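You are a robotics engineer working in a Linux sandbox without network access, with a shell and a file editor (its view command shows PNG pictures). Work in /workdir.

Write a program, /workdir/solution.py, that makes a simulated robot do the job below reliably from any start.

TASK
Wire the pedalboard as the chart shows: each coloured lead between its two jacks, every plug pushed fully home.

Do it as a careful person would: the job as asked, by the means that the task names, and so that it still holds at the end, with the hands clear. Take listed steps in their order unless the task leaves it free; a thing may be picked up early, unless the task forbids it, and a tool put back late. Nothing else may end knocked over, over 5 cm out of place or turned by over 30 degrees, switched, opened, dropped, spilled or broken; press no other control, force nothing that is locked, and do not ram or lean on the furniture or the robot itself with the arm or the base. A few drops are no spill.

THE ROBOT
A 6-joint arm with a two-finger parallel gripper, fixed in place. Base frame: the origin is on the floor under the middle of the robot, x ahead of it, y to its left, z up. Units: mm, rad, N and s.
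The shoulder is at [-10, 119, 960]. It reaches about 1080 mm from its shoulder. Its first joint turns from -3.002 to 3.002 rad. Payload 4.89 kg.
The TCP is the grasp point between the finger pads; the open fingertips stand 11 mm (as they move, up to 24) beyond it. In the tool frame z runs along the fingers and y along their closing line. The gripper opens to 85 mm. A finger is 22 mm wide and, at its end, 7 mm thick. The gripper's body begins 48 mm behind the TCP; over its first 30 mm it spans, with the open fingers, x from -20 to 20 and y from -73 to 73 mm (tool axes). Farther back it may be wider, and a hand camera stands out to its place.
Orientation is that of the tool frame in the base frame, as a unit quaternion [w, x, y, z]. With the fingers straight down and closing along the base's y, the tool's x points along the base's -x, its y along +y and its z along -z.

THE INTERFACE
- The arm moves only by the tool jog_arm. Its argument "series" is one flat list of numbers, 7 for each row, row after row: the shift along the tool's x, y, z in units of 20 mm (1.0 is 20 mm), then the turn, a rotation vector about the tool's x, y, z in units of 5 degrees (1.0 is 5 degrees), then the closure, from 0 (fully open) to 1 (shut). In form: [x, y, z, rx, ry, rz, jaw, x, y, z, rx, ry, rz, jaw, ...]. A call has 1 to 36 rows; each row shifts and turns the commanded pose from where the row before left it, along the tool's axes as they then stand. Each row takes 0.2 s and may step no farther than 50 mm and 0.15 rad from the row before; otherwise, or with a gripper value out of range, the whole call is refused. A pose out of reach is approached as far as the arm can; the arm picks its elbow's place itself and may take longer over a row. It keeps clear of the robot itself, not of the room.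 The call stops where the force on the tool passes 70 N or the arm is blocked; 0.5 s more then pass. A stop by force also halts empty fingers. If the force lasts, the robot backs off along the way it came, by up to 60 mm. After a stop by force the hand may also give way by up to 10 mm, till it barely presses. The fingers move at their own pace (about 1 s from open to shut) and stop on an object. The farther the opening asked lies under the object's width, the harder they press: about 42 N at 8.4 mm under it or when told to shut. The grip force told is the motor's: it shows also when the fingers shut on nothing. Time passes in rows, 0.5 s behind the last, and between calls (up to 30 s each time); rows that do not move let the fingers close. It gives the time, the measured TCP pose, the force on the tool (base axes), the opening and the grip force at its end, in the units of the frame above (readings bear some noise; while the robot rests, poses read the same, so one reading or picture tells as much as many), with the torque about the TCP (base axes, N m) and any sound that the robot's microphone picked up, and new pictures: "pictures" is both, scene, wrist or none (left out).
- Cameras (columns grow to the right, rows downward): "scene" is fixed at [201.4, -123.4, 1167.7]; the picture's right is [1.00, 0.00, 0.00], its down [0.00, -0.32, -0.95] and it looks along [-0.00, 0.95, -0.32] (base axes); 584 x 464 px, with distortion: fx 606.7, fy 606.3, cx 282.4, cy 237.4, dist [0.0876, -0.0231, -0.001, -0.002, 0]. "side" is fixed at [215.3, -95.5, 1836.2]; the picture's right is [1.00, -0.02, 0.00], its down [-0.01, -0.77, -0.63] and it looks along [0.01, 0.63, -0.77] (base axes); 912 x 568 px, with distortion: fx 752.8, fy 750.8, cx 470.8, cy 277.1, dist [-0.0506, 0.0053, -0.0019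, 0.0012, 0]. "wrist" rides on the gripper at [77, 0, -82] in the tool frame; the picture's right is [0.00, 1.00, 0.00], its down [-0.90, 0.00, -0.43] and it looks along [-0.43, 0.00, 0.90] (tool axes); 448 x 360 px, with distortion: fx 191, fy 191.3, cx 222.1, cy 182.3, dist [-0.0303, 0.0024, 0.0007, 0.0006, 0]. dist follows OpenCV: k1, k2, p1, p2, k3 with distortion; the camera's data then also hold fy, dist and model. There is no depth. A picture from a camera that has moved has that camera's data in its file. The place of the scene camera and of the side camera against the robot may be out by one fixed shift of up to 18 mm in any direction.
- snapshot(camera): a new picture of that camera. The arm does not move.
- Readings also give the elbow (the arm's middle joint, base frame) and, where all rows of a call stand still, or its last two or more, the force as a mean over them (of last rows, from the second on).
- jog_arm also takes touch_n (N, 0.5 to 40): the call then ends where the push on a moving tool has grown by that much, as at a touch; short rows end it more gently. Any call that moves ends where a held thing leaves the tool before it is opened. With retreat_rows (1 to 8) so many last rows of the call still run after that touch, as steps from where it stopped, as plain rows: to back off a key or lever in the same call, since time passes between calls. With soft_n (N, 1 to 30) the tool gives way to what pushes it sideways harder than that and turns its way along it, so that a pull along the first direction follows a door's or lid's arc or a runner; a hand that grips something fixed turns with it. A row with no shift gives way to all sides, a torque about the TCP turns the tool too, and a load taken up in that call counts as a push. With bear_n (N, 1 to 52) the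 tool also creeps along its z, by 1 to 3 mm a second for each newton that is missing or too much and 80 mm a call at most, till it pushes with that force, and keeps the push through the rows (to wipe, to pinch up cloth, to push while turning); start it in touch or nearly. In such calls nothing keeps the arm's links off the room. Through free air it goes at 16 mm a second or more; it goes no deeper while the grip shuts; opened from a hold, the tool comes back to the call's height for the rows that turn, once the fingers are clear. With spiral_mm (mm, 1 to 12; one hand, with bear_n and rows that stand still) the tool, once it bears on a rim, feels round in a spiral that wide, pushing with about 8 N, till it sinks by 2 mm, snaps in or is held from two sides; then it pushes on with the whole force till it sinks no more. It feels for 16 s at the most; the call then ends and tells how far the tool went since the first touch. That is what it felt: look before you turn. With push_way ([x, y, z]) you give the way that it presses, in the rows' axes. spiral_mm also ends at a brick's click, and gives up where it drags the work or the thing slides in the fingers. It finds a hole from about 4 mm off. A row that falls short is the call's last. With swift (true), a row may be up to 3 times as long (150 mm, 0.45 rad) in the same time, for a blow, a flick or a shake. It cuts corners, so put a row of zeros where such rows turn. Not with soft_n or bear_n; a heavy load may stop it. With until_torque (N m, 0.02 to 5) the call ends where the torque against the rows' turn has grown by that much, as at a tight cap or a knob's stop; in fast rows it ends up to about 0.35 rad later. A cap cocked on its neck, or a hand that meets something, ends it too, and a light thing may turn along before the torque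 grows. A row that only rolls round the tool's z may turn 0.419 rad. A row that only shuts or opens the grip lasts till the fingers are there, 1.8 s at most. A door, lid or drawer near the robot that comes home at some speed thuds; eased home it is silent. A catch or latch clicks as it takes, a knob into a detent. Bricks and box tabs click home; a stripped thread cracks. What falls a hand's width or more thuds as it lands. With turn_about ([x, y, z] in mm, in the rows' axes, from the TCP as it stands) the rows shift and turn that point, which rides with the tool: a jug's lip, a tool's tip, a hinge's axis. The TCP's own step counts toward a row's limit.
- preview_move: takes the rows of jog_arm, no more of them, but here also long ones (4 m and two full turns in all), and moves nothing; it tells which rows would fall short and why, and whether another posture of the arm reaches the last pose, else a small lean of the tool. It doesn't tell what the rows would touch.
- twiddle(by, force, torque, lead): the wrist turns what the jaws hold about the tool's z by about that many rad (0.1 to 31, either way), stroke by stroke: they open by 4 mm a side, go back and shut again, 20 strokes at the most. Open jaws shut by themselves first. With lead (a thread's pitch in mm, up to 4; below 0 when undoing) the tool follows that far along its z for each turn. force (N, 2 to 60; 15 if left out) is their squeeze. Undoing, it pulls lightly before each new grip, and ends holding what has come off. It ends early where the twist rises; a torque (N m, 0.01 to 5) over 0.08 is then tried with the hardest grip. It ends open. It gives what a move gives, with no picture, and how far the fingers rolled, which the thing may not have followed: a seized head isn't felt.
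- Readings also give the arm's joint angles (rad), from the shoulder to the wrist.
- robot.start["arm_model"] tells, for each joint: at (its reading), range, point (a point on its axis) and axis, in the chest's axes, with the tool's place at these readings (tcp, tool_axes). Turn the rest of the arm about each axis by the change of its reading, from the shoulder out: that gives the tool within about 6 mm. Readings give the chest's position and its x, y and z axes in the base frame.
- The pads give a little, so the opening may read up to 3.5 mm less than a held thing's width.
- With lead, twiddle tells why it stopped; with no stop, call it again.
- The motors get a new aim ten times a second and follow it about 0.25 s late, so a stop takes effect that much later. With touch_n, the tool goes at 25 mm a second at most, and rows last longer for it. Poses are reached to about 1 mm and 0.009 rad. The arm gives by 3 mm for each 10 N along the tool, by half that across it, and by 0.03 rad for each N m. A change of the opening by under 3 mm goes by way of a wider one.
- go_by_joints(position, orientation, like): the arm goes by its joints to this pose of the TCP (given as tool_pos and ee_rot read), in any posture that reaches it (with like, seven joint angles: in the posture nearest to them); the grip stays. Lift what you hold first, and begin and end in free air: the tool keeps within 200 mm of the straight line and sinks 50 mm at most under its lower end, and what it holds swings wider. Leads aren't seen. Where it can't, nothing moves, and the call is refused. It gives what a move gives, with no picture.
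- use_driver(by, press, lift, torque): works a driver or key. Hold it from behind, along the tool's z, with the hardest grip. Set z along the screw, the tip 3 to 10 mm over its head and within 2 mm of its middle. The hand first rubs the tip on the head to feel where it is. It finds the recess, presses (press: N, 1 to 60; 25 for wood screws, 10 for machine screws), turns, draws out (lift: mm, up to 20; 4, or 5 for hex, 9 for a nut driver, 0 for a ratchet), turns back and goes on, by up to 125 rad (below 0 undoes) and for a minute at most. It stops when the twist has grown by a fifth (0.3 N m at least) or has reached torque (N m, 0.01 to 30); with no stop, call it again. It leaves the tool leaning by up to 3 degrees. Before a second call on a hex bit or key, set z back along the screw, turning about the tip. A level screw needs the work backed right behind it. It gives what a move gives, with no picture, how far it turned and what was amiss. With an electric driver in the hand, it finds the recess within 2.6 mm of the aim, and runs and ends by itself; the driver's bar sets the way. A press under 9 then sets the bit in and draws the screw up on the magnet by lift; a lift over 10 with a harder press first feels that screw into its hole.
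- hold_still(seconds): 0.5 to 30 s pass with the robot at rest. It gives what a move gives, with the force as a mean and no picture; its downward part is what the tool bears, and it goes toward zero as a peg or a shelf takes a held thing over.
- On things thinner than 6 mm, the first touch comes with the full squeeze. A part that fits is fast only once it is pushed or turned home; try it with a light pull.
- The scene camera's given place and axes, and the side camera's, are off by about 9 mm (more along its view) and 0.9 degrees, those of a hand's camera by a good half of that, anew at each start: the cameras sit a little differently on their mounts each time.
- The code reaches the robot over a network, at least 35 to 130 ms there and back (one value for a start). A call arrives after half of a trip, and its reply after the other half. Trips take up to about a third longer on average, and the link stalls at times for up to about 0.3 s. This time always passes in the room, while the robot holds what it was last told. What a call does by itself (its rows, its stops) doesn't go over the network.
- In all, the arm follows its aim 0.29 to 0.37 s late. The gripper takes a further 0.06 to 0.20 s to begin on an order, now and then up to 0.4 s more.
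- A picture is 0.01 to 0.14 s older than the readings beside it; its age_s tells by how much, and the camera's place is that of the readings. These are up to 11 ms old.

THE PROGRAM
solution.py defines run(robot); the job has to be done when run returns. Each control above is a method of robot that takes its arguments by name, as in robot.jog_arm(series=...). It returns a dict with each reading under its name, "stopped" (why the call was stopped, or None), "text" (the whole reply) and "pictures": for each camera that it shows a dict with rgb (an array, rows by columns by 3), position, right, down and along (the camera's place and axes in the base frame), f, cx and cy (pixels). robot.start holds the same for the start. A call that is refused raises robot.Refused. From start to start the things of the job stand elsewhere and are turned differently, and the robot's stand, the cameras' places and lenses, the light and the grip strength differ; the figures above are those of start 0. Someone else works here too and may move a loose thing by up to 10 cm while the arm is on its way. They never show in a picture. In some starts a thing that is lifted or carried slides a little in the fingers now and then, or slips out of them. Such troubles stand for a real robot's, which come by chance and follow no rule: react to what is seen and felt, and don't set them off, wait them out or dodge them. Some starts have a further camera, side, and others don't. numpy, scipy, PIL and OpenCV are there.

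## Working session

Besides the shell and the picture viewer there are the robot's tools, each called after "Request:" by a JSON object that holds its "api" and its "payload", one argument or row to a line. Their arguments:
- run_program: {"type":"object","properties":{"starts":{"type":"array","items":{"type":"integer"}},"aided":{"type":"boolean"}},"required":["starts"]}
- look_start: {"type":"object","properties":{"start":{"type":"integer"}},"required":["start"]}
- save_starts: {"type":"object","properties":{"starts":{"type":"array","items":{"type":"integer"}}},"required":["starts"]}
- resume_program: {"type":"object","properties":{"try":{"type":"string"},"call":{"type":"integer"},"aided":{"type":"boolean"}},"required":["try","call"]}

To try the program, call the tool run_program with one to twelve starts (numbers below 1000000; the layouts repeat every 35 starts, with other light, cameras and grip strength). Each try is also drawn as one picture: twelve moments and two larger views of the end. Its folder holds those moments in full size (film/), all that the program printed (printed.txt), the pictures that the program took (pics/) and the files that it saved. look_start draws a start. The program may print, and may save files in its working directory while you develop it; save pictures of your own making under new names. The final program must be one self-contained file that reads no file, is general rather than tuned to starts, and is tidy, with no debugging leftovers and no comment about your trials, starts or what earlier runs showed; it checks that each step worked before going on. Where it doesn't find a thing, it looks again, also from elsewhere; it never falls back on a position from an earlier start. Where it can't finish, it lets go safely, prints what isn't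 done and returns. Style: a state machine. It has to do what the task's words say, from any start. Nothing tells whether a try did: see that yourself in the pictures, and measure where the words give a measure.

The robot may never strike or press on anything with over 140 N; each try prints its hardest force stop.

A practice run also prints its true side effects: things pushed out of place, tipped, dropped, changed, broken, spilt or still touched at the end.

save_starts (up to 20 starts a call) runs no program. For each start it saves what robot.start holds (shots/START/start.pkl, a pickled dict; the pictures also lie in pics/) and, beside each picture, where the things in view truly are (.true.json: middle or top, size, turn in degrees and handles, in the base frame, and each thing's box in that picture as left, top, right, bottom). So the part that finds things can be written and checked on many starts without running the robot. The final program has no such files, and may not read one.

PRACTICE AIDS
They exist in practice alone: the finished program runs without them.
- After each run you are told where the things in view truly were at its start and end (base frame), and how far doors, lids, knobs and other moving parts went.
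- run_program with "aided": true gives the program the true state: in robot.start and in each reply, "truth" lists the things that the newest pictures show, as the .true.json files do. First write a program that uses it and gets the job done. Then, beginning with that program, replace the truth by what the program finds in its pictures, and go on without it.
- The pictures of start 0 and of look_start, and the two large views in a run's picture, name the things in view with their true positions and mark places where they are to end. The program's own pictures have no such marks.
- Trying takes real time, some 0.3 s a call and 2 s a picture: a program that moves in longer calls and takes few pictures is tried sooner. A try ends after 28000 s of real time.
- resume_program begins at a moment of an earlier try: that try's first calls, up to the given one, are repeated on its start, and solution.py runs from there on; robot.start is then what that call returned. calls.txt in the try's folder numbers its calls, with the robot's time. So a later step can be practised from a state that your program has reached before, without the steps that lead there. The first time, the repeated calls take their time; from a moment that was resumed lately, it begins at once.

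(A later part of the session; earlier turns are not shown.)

View /workdir/v/m0.png

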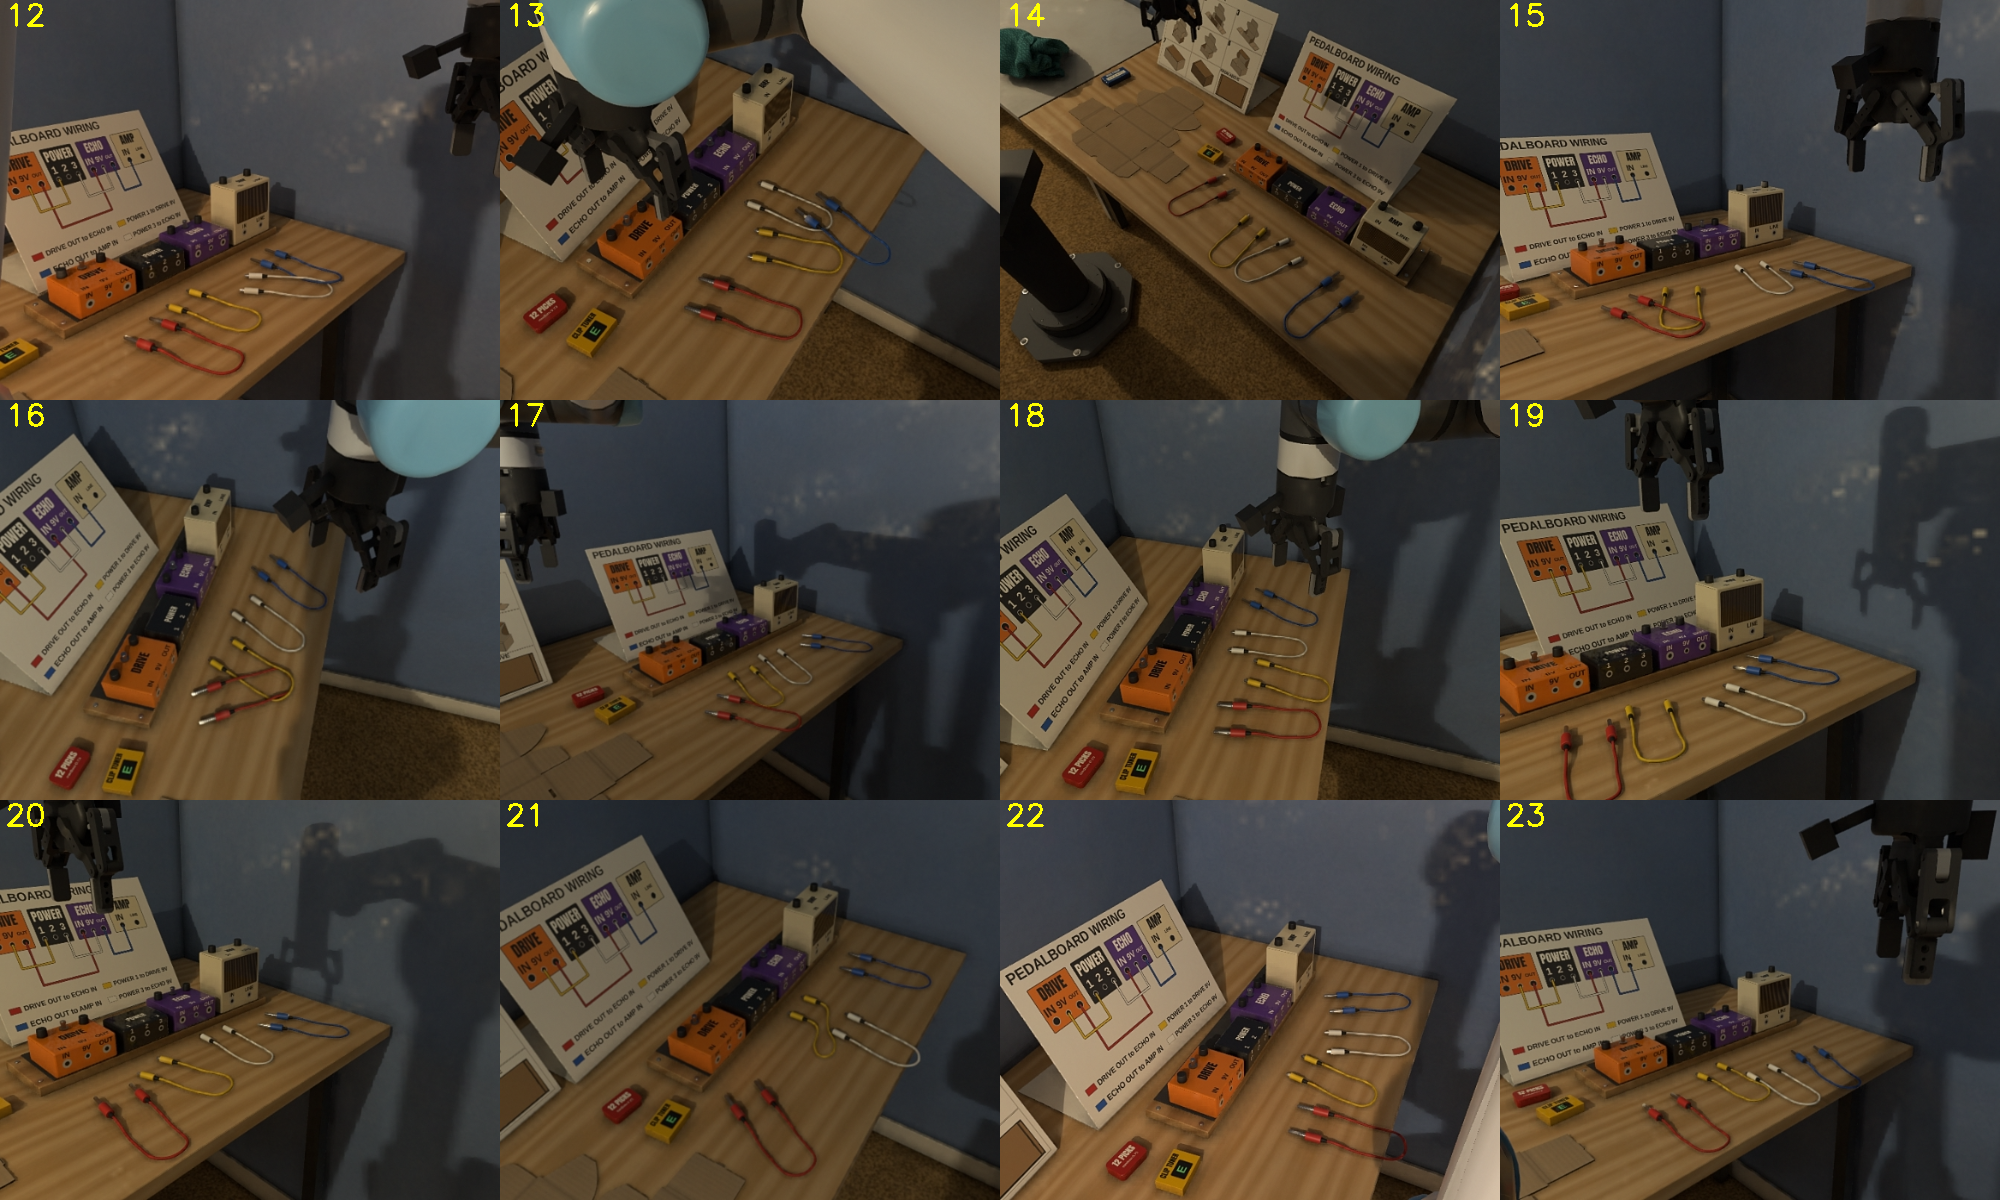

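View /workdir/v/m1.png

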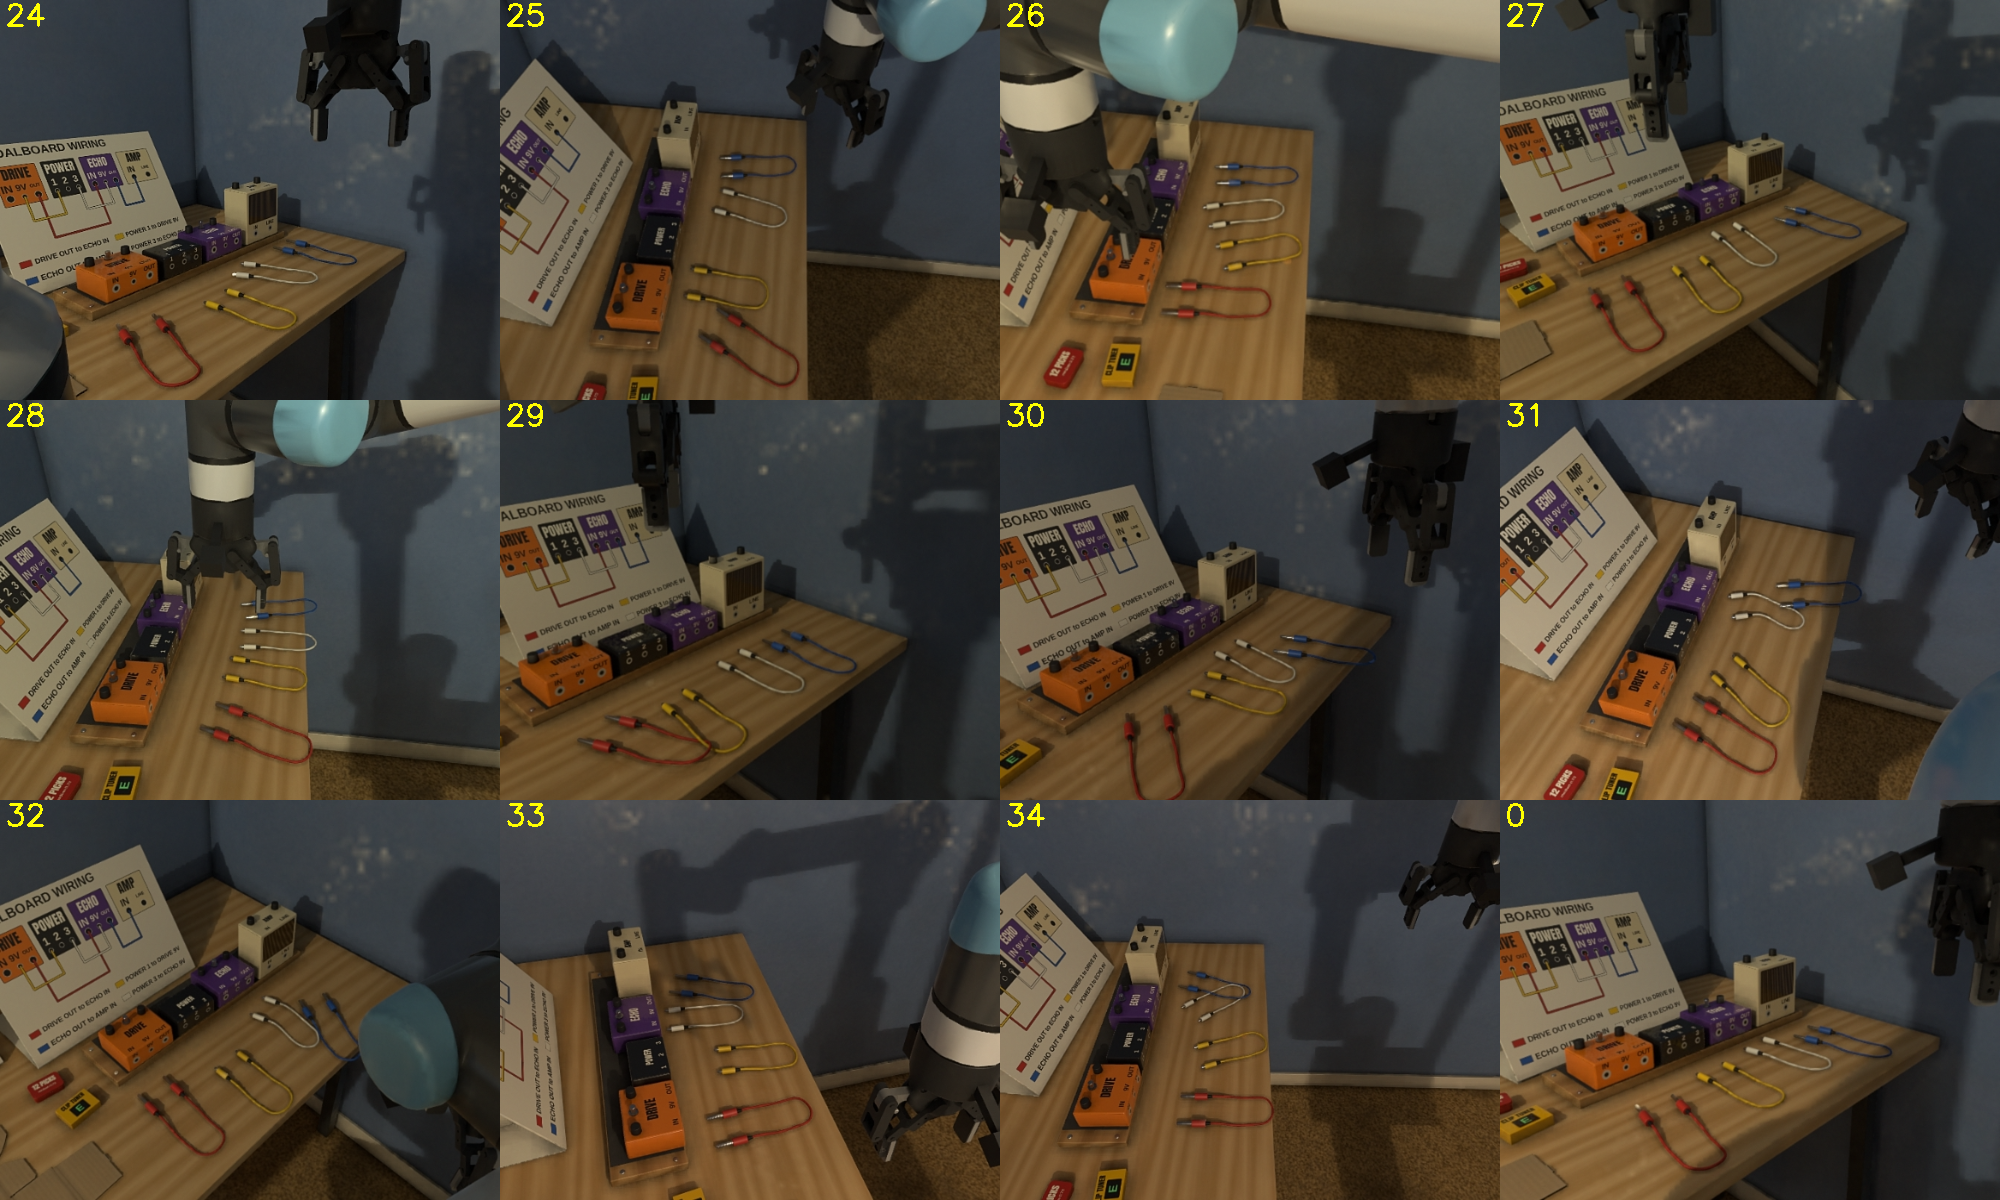

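```bash
cd /workdir; cat > util.py <<'E'
import numpy as np, cv2, pickle, json
def project(cam,P):
    P=np.asarray(P,float); d=P-np.asarray(cam['position'])
    z=d@np.asarray(cam['along']); x=d@np.asarray(cam['right'])/z; y=d@np.asarray(cam['down'])/z
    k1,k2,p1,p2,k3=cam['dist']; r2=x*x+y*y; s=1+k1*r2+k2*r2*r2+k3*r2**3
    xd=x*s+2*p1*x*y+p2*(r2+2*x*x); yd=y*s+p1*(r2+2*y*y)+2*p2*x*y
    return np.stack([cam['f']*xd+cam['cx'],cam['fy']*yd+cam['cy']],-1)
def warp(cam,o,ex,ey,w,h,s,interp=cv2.INTER_CUBIC):
    u,v=np.meshgrid(np.arange(w)*s,np.arange(h)*s)
    P=np.asarray(o)+u[...,None]*np.asarray(ex)+v[...,None]*np.asarray(ey)
    m=project(cam,P).astype(np.float32)
    return cv2.remap(cam['rgb'],m[...,0],m[...,1],interp)
def start(s): return pickle.load(open(f'/workdir/shots/{s}/start.pkl','rb'))
def save(n,rgb): cv2.imwrite('/workdir/v/'+n+'.png',np.ascontiguousarray(rgb[:,:,::-1]))
E
python3 -c "
from util import *
ims=[]
for s in [0,5,33,14]:
    st=start(s); cam=st['pictures']['side' if s in(0,) else 'scene']
    x0=-250 if s in (0,14) else 150
    im=warp(cam,[x0,1200,740],[1,0,0],[0,-1,0],900,900,1.0)
    for k in range(0,1000,100):
        cv2.line(im,(k+50,0),(k+50,900),(0,255,255),1);cv2.putText(im,str(x0+k+50),(k+50,15),0,.5,(255,255,0))
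        cv2.line(im,(0,k),(900,k),(0,255,255),1);cv2.putText(im,str(1200-k),(0,k),0,.5,(255,255,0))
    ims.append(im)
save('a',cv2.resize(np.vstack([np.hstack(ims[:2]),np.hstack(ims[2:])]),None,fx=.8,fy=.8,interpolation=cv2.INTER_AREA))
"
```

```text
(no output)
```

View /workdir/v/a.png

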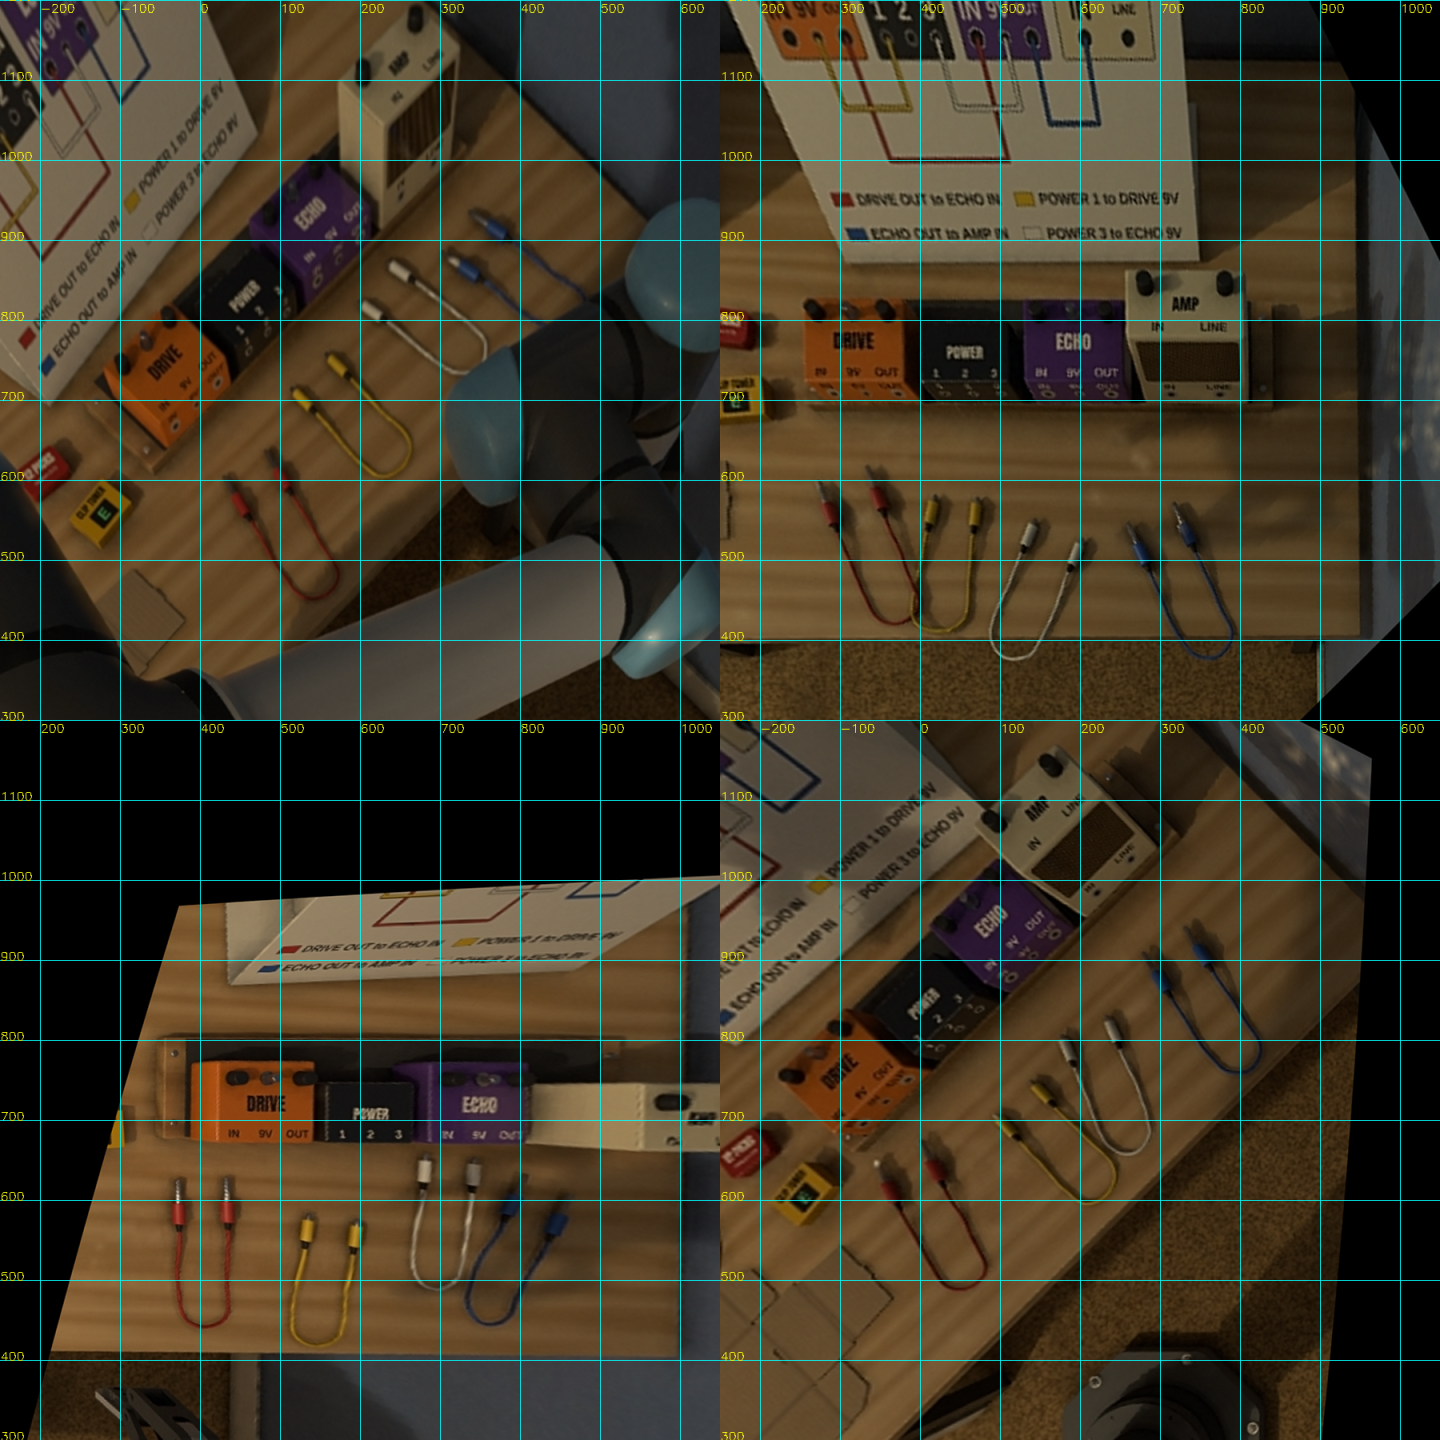

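```bash
cd /workdir; cat > base_part.py <<'E'
import numpy as np, cv2, pickle
from scipy.spatial.transform import Rotation as Rot
def q2R(q): return Rot.from_quat([q[1],q[2],q[3],q[0]]).as_matrix()
def toolR(heading,tilt):
    f=np.array([np.cos(heading),np.sin(heading),0]); u=np.array([0,0,1.])
    z=f*np.sin(tilt)-u*np.cos(tilt); x=f*np.cos(tilt)+u*np.sin(tilt)
    return np.column_stack([x,np.cross(z,x),z])
class Arm:
    def __init__(s,robot):
        s.r=robot; s.last=robot.start; s.jaw=0; s.log=[]
    @property
    def p(s): return np.array(s.last['tool_pos'],float)
    @property
    def R(s): return q2R(s.last['ee_rot'])
    def rows(s,p,R,step=40,ang=0.13):
        p0,R0=s.p,s.R
        rv=Rot.from_matrix(R0.T@R).as_rotvec()
        n=int(max(1,np.ceil(np.linalg.norm(p-p0)/step),np.ceil(np.linalg.norm(rv)/ang)))
        out=[];Rc=R0
        for i in range(n):
            out+=list(Rc.T@(p-p0)/n/20)+list(rv/n/np.radians(5))+[s.jaw]
            Rc=Rc@Rot.from_rotvec(rv/n).as_matrix()
        return [float(x) for x in out]
    def move(s,p,R,step=40,tag=None,**kw):
        p=np.array(p,float)
        s.last=s.r.jog_arm(series=s.rows(p,R,step),**kw)
        print('move',tag,p.round(1),'err',(s.p-p).round(2),np.degrees(Rot.from_matrix(s.R@R.T).as_rotvec()).round(2),s.last['stopped'],s.last['wrist_force'],s.last['joint angles'],s.last['opening'],s.last['time'])
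        s.log.append((tag,s.last))
        return s.last
    def snap(s,cam='wrist',tag=None):
        r=s.r.snapshot(camera=cam); s.log.append((tag,r)); return r
    def dump(s): pickle.dump(s.log,open('log.pkl','wb'))
E
cat base_part.py > solution.py; cat >> solution.py <<'E'
def run(robot):
    a=Arm(robot)
    print(robot.start.get('truth'))
    H=np.pi/2
    a.move([400,480,1000],toolR(H,0.3),pictures='wrist')
    print(a.last['text'])
    r=a.snap(); print(r['text'], r.keys())
    a.move([550,560,930],toolR(H,0.3),pictures='wrist',tag='over')
    a.move([550,560,930],toolR(H,0.3),pictures='wrist',tag='over')
    a.move([550,560,930],toolR(H,0.3),pictures='wrist',tag='over')
    for x in (700,600,500,400,330):
        a.move([x,630,830],toolR(H,np.radians(45)),pictures='wrist',tag='t45')
    for x in (330,400,470,540,610,680,750):
        a.move([x,660,810],toolR(H,np.radians(70)),pictures='wrist',tag='t70')
    print(a.last.get('truth'))
    a.move([600,560,900],toolR(H,np.radians(45)),pictures='wrist',tag='up')
    for j in (0.3,0.6,0.8,0.9,1.0):
        a.jaw=j
        a.move([600,560,900],toolR(H,np.radians(45)),pictures='wrist',tag='jaw')
    a.dump()
E
```

```text
(no output)
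```

Request:
{"api": "run_program", "payload": {
  "starts": [5],
  "aided": true
}}

```text
start 5: the program ran to its end; ended at 31 s after 23 calls; force stops 10, the hardest at 100 N; side effects: pb drive is still touched; picture: runs/003_start5/film.png
truly, at the start (base frame, mm): red patch lead middle [412.0, 457.0, 745.0]; red plug middle [349.0, 541.0, 747.0], turned 20.0 degrees; red plug middle [406.0, 559.0, 747.0], turned 19.0 degrees; blue patch lead middle [784.0, 413.0, 743.0]; blue plug middle [716.0, 492.0, 747.0], turned 24.0 degrees; blue plug middle [771.0, 516.0, 747.0], turned 24.0 degrees; yellow power lead middle [482.0, 445.0, 745.0]; yellow plug middle [470.0, 534.0, 745.0], turned -13.0 degrees; yellow plug middle [522.0, 531.0, 745.0], turned -7.0 degrees; white power lead middle [579.0, 413.0, 743.0]; white plug middle [586.0, 506.0, 745.0], turned -23.0 degrees; white plug middle [641.0, 483.0, 745.0], turned -23.0 degrees; brown mailer right front ear middle [108.0, 467.0, 741.0], turned to -0.0 degrees (shut 90.0, open 0.0); brown mailer right outer wall middle [123.0, 551.0, 741.0], turned to -0.0 degrees (shut 90.0, open 0.0); brown mailer right wall top middle [160.0, 551.0, 741.0], turned to -0.0 degrees (shut 90.0, open 0.0); brown mailer right inner wall middle [196.0, 551.0, 741.0], turned to -0.0 degrees (shut 90.0, open 0.0)
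truly, at the end (base frame, mm): red patch lead middle [412.0, 457.0, 745.0]; red plug middle [349.0, 541.0, 747.0], turned 20.0 degrees; red plug middle [406.0, 559.0, 747.0], turned 19.0 degrees; blue patch lead middle [784.0, 413.0, 743.0]; blue plug middle [716.0, 492.0, 747.0], turned 24.0 degrees; blue plug middle [771.0, 516.0, 747.0], turned 24.0 degrees; yellow power lead middle [482.0, 445.0, 745.0]; yellow plug middle [470.0, 534.0, 745.0], turned -13.0 degrees; yellow plug middle [522.0, 531.0, 745.0], turned -7.0 degrees; white power lead middle [579.0, 413.0, 743.0]; white plug middle [586.0, 506.0, 745.0], turned -23.0 degrees; white plug middle [641.0, 483.0, 745.0], turned -23.0 degrees; tuner box middle [250.0, 666.0, 748.0], turned 5.0 degrees; plectrum tin middle [235.0, 751.0, 748.0], turned -7.0 degrees; brown mailer right inner wall middle [196.0, 551.0, 741.0], turned to -0.0 degrees (shut 90.0, open 0.0); brown mailer right wall top middle [160.0, 551.0, 741.0], turned to -0.0 degrees (shut 90.0, open 0.0)
truly, parts that move: brown mailer right front ear turns from 90 (shut) to 0 (open) degrees: -0 at the start, -0 to -0 on the way, -0 at the end; brown mailer right outer wall turns from 90 (shut) to 0 (open) degrees: -0 at the start, -0 to -0 on the way, -0 at the end; brown mailer right wall top turns from 90 (shut) to 0 (open) degrees: -0 at the start, -0 to -0 on the way, -0 at the end; brown mailer right inner wall turns from 90 (shut) to 0 (open) degrees: -0 at the start, -0 to -0 on the way, -0 at the end
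op_z': [740.0, 751.0]}, {'name': 'tuner box', 'centre': [250.0, 666.0, 748.0], 'size': [64.0, 46.0, 17.0], 'yaw': 5.0, 'tilt': 0, 'foot_top_z': [740.0, 757.0]}, {'name': 'plectrum tin', 'centre': [235.0, 751.0, 748.0], 'size': [59.0, 39.0, 16.0], 'yaw': -7.0, 'tilt': 0, 'foot_top_z': [740.0, 756.0]}, {'name': 'brown mailer right inner wall', 'centre': [196.0, 551.0, 741.0], 'handles': [[222.0, 551.0, 741.0]], 'moves': 'turns', 'axis': [0.0, -1.0, 0.0], 'pivot': [163.0, 551.0, 741.0], 'now': -0.0, 'shut_open': [90.0, 0.0]}, {'name': 'brown mailer right wall top', 'centre': [160.0, 551.0, 741.0], 'moves': 'turns', 'axis': [0.0, -1.0, 0.0], 'pivot': [156.0, 551.0, 741.0], 'now': -0.0, 'shut_open': [90.0, 0.0]}]
move up [600. 560. 900.] err [-200.    90.2  -90.1] [21.97  1.29  1.15] stopped in row 3: the force on the tool passed its limit at 100 N (the readings are from after the stop); the commanded pose is now the measured one [-6.5, -2.5, -0.6] [0.644, 0.981, 0.0, 1.845, 3.761, 0.717, 2.653] 84.2 22.7
move jaw [600. 560. 900.] err [-209.9   84.5  -86.4] [18.69  2.45  2.16] stopped in row 3: the force on the tool passed its limit at 90 N (the readings are from after the stop); the commanded pose is now the measured one [-18.8, -8.9, 3.5] [0.648, 0.922, 0.0, 1.89, 3.651, 0.726, 2.592] 63.9 24.9
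move jaw [600. 560. 900.] err [-222.2   80.8  -83.9] [16.4   4.16  4.19] stopped in row 3: the force on the tool passed its limit at 84 N (the readings are from after the stop); the commanded pose is now the measured one [-20.5, -6.4, 4.5] [0.651, 0.88, 0.0, 1.916, 3.552, 0.714, 2.536] 37.8 26.9
move jaw [600. 560. 900.] err [-221.9   81.7  -83.7] [14.36  5.71  5.53] stopped in row 3: the force on the tool passed its limit at 90 N (the readings are from after the stop); the commanded pose is now the measured one [-11.6, 0.0, 2.1] [0.651, 0.855, 0.0, 1.909, 3.445, 0.705, 2.489] 38.4 27.9
move jaw [600. 560. 900.] err [-232.1   80.2  -82. ] [13.19  7.51  7.16] stopped in row 3: the force on the tool passed its limit at 79 N (the readings are from after the stop); the commanded pose is now the measured one [-14.5, -0.2, -0.2] [0.653, 0.829, 0.0, 1.92, 3.37, 0.688, 2.452] 14.7 29.7
move jaw [600. 560. 900.] err [-230.5   78.9  -81.1] [11.33  9.15  8.1 ] stopped in row 3: the force on the tool passed its limit at 94 N (the readings are from after the stop); the commanded pose is now the measured one [-8.9, -4.1, 0.6] [0.651, 0.805, 0.0, 1.911, 3.26, 0.682, 2.407] 14.6 30.7
```

```bash
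cd /workdir; ls runs/003_start5 runs/003_start5/pics | head -30 | tr '\n' ' '; grep -v "^\[{" runs/003_start5/printed.txt | cut -c1-330 | head -48
```

```text
runs/003_start5: calls.txt film film.png log.pkl pics printed.txt solution.py  runs/003_start5/pics: 000_scene.json 000_scene.png 000_side.json 000_side.png 000_wrist.json 000_wrist.png 001_wrist.json 001_wrist.png 002_wrist.json 002_wrist.png 003_wrist.json 003_wrist.png 005_wrist.json 005_wrist.png 006_wrist.json 006_wrist.png 007_wrist.json 007_wrist.png 008_wrist.json 008_wrist.png move None [ 400.  480. 1000.] err [ 1.5 -0.2 -0.7] [-0.2   0.09 -0.07] None [-0.2, 0.9, -0.2] [0.621, 0.148, 0.0, 1.862, 2.185, 1.33, 2.213] 85.2 3.3
time: 3.3
tool_pos: [401.5, 479.8, 999.3]
ee_rot: [-0.105, 0.7, 0.699, 0.104]
wrist_force: [-0.2, 0.9, -0.2]
torque: [0.0, 0.0, 0.0]
opening: 85.2
grip_force: 0.0
joint angles: [0.621, 0.148, 0.0, 1.862, 2.185, 1.33, 2.213]
elbow: [110.8, 40.6, 1381.2]
joints allow a turn about the tool's z of: [0.698, -5.236]
chest position: [0.1, -0.1, 959.9]
chest axes: [[1.0, 0.0, -0.0001], [0.0, 1.0, 0.0], [0.0001, 0.0, 1.0]]
taken dict_keys(['stopped', 'text', 'taken', 'truth', 'pictures'])
move over [550. 560. 930.] err [-2.7  1.2  0.7] [0.38 0.14 0.18] None [0.7, -0.1, -0.2] [0.59, 0.565, 0.0, 1.468, 2.204, 1.316, 2.18] 85.2 5.2
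move over [550. 560. 930.] err [ 0.4 -0.5 -0.2] [ 0.14 -0.26  0.12] None [-0.3, 0.0, 0.5] [0.588, 0.567, 0.0, 1.466, 2.208, 1.323, 2.178] 85.2 6.1
move over [550. 560. 930.] err [ 0.4 -0.4 -0.2] [-0.28  0.06 -0.4 ] None [0.2, 0.2, 0.1] [0.59, 0.569, 0.0, 1.459, 2.196, 1.326, 2.187] 85.2 7.0
move t45 [700. 630. 830.] err [0.6 1.6 1.8] [-0.39 -0.02  0.26] None [0.4, 0.1, -1.1] [0.454, 1.018, 0.0, 1.143, 2.566, 0.887, 2.164] 85.2 8.7
move t45 [600. 630. 830.] err [ 0.1  0.7 -1.4] [ 0.26 -0.12 -0.14] None [-1.0, -0.4, 0.3] [0.515, 0.881, 0.0, 1.473, 2.819, 0.906, 2.251] 85.2 10.0
move t45 [500. 630. 830.] err [-0.6 -1.7  1.5] [ 0.26 -0.12 -0.14] None [-0.1, -0.1, 0.0] [0.592, 0.768, 0.0, 1.728, 3.012, 0.942, 2.337] 85.2 11.3
move t45 [400. 630. 830.] err [ 0.2 -2.4 -1.8] [0.   0.31 0.3 ] None [0.1, -0.2, -0.4] [0.691, 0.698, 0.0, 1.918, 3.178, 0.99, 2.431] 85.2 12.6
move t45 [330. 630. 830.] err [-1.1  2.4  0.2] [-0.46 -0.06 -0.29] None [-0.7, 0.2, 0.0] [0.792, 0.66, 0.0, 2.019, 3.293, 1.058, 2.532] 85.2 13.7
move t70 [330. 660. 810.] err [ 4.4 -8.2  5.9] [ 0.19 -0.84 -1.48] None [4.9, -21.3, 11.0] [0.738, 0.993, 0.0, 1.939, 4.021, 0.827, 2.787] 86.9 15.2
move t70 [400. 660. 810.] err [-7.3  4.4 -3. ] [0.12 0.66 0.76] None [-11.9, -17.1, 6.0] [0.668, 1.037, 0.0, 1.798, 3.866, 0.724, 2.733] 79.2 16.3
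move t70 [470. 660. 810.] err [-75.1   1.2  -1.9] [0.19 0.6  0.13] stopped in row 2: the arm was blocked (forearm on something outside); the commanded pose is now the measured one [-7.7, -13.5, 8.3] [0.665, 1.033, 0.0, 1.808, 3.878, 0.733, 2.738] 80.6 17.3
move t70 [540. 660. 810.] err [-143.6   -1.5   -2.1] [0.19 0.74 0.22] stopped in row 3: the force on the tool passed its limit at 76 N (the readings are from after the stop); the commanded pose is now the measured one [-6.4, -9.4, 4.4] [0.658, 1.031, 0.0, 1.812, 3.876, 0.724, 2.737] 81.1 18.3
move t70 [610. 660. 810.] err [-213.8   -2.9   -2. ] [0.3  0.74 0.92] stopped in row 3: the force on the tool passed its limit at 74 N (the readings are from after the stop); the commanded pose is now the measured one [-6.2, -7.7, 3.5] [0.653, 1.03, 0.0, 1.812, 3.868, 0.709, 2.724] 81.7 19.4
move t70 [680. 660. 810.] err [-282.9   -3.9   -1.5] [0.53 1.37 1.16] stopped in row 3: the force on the tool passed its limit at 97 N (the readings are from after the stop); the commanded pose is now the measured one [-9.5, -4.1, 6.0] [0.649, 1.031, 0.0, 1.81, 3.866, 0.696, 2.73] 82.1 20.4
move t70 [750. 660. 810.] err [-351.9   -6.4   -1.3] [0.71 0.95 1.75] stopped in row 3: the force on the tool passed its limit at 77 N (the readings are from after the stop); the commanded pose is now the measured one [-4.9, -7.6, 4.4] [0.641, 1.031, 0.0, 1.813, 3.866, 0.682, 2.714] 82.9 21.4
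move up [600. 560. 900.] err [-200.    90.2  -90.1] [21.97  1.29  1.15] stopped in row 3: the force on the tool passed its limit at 100 N (the readings are from after the stop); the commanded pose is now the measured one [-6.5, -2.5, -0.6] [0.644, 0.981, 0.0, 1.845, 3.761, 0.717, 2.653] 84.2 22.7
move jaw [600. 560. 900.] err [-209.9   84.5  -86.4] [18.69  2.45  2.16] stopped in row 3: the force on the tool passed its limit at 90 N (the readings are from after the stop); the commanded pose is now the measured one [-18.8, -8.9, 3.5] [0.648, 0.922, 0.0, 1.89, 3.651, 0.726, 2.592] 63.9 24.9
move jaw [600. 560. 900.] err [-222.2   80.8  -83.9] [16.4   4.16  4.19] stopped in row 3: the force on the tool passed its limit at 84 N (the readings are from after the stop); the commanded pose is now the measured one [-20.5, -6.4, 4.5] [0.651, 0.88, 0.0, 1.916, 3.552, 0.714, 2.536] 37.8 26.9
move jaw [600. 560. 900.] err [-221.9   81.7  -83.7] [14.36  5.71  5.53] stopped in row 3: the force on the tool passed its limit at 90 N (the readings are from after the stop); the commanded pose is now the measured one [-11.6, 0.0, 2.1] [0.651, 0.855, 0.0, 1.909, 3.445, 0.705, 2.489] 38.4 27.9
move jaw [600. 560. 900.] err [-232.1   80.2  -82. ] [13.19  7.51  7.16] stopped in row 3: the force on the tool passed its limit at 79 N (the readings are from after the stop); the commanded pose is now the measured one [-14.5, -0.2, -0.2] [0.653, 0.829, 0.0, 1.92, 3.37, 0.688, 2.452] 14.7 29.7
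move jaw [600. 560. 900.] err [-230.5   78.9  -81.1] [11.33  9.15  8.1 ] stopped in row 3: the force on the tool passed its limit at 94 N (the readings are from after the stop); the commanded pose is now the measured one [-8.9, -4.1, 0.6] [0.651, 0.805, 0.0, 1.911, 3.26, 0.682, 2.407] 14.6 30.7
```

View /workdir/runs/003_start5/film.png

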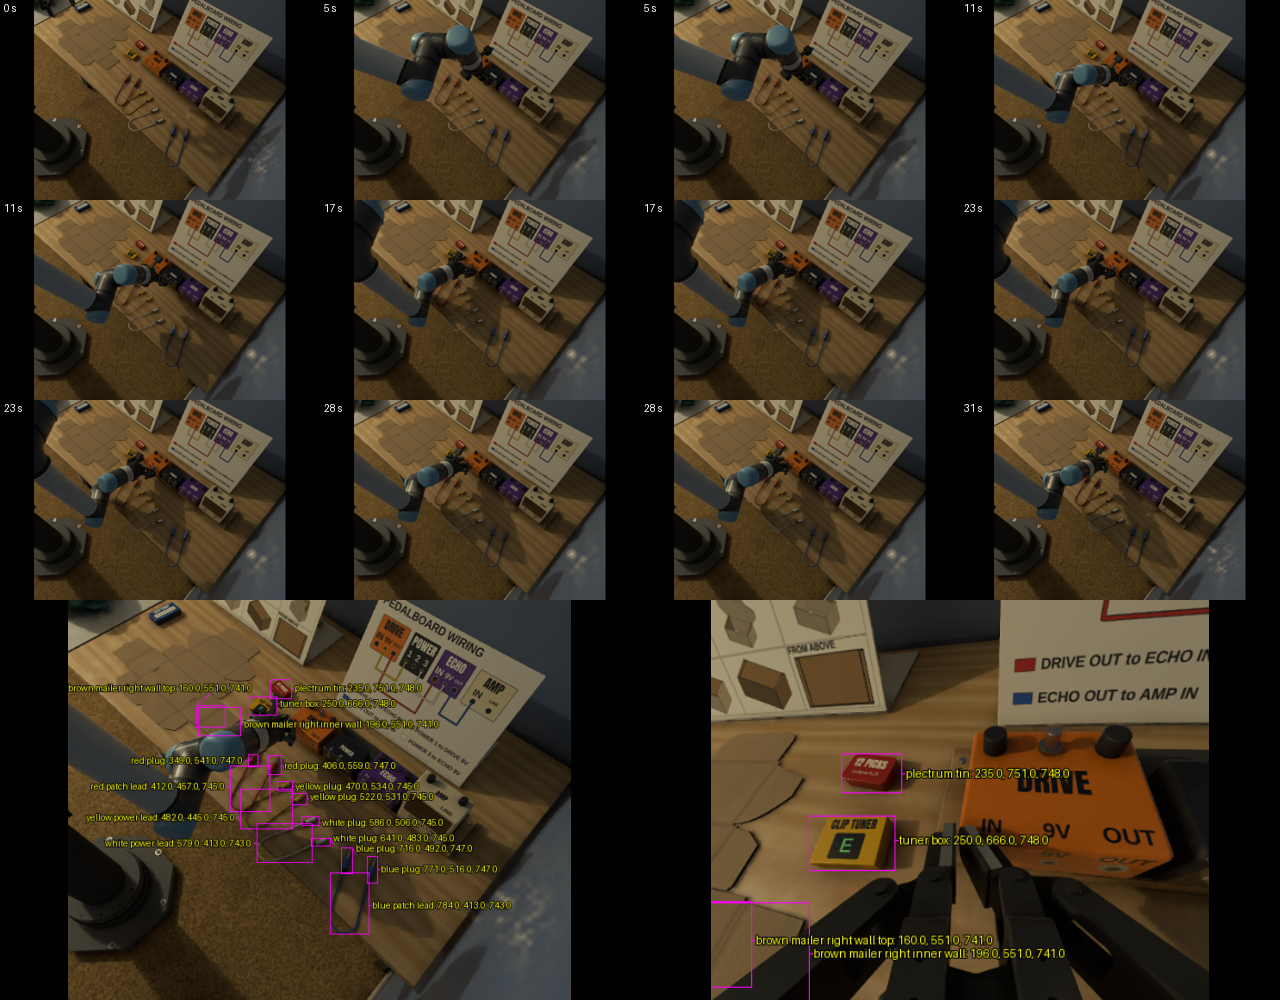

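```bash
cd /workdir; python3 -c "
from util import *
L=pickle.load(open('runs/003_start5/log.pkl','rb'))
ims=[L[i][1]['pictures']['wrist']['rgb'] for i in (2,5,6,8)]
ims=[cv2.resize(i,None,fx=2,fy=2,interpolation=cv2.INTER_CUBIC) for i in ims]
save('a',np.vstack([np.hstack(ims[:2]),np.hstack(ims[2:])]))
"
```

```text
(no output)
```

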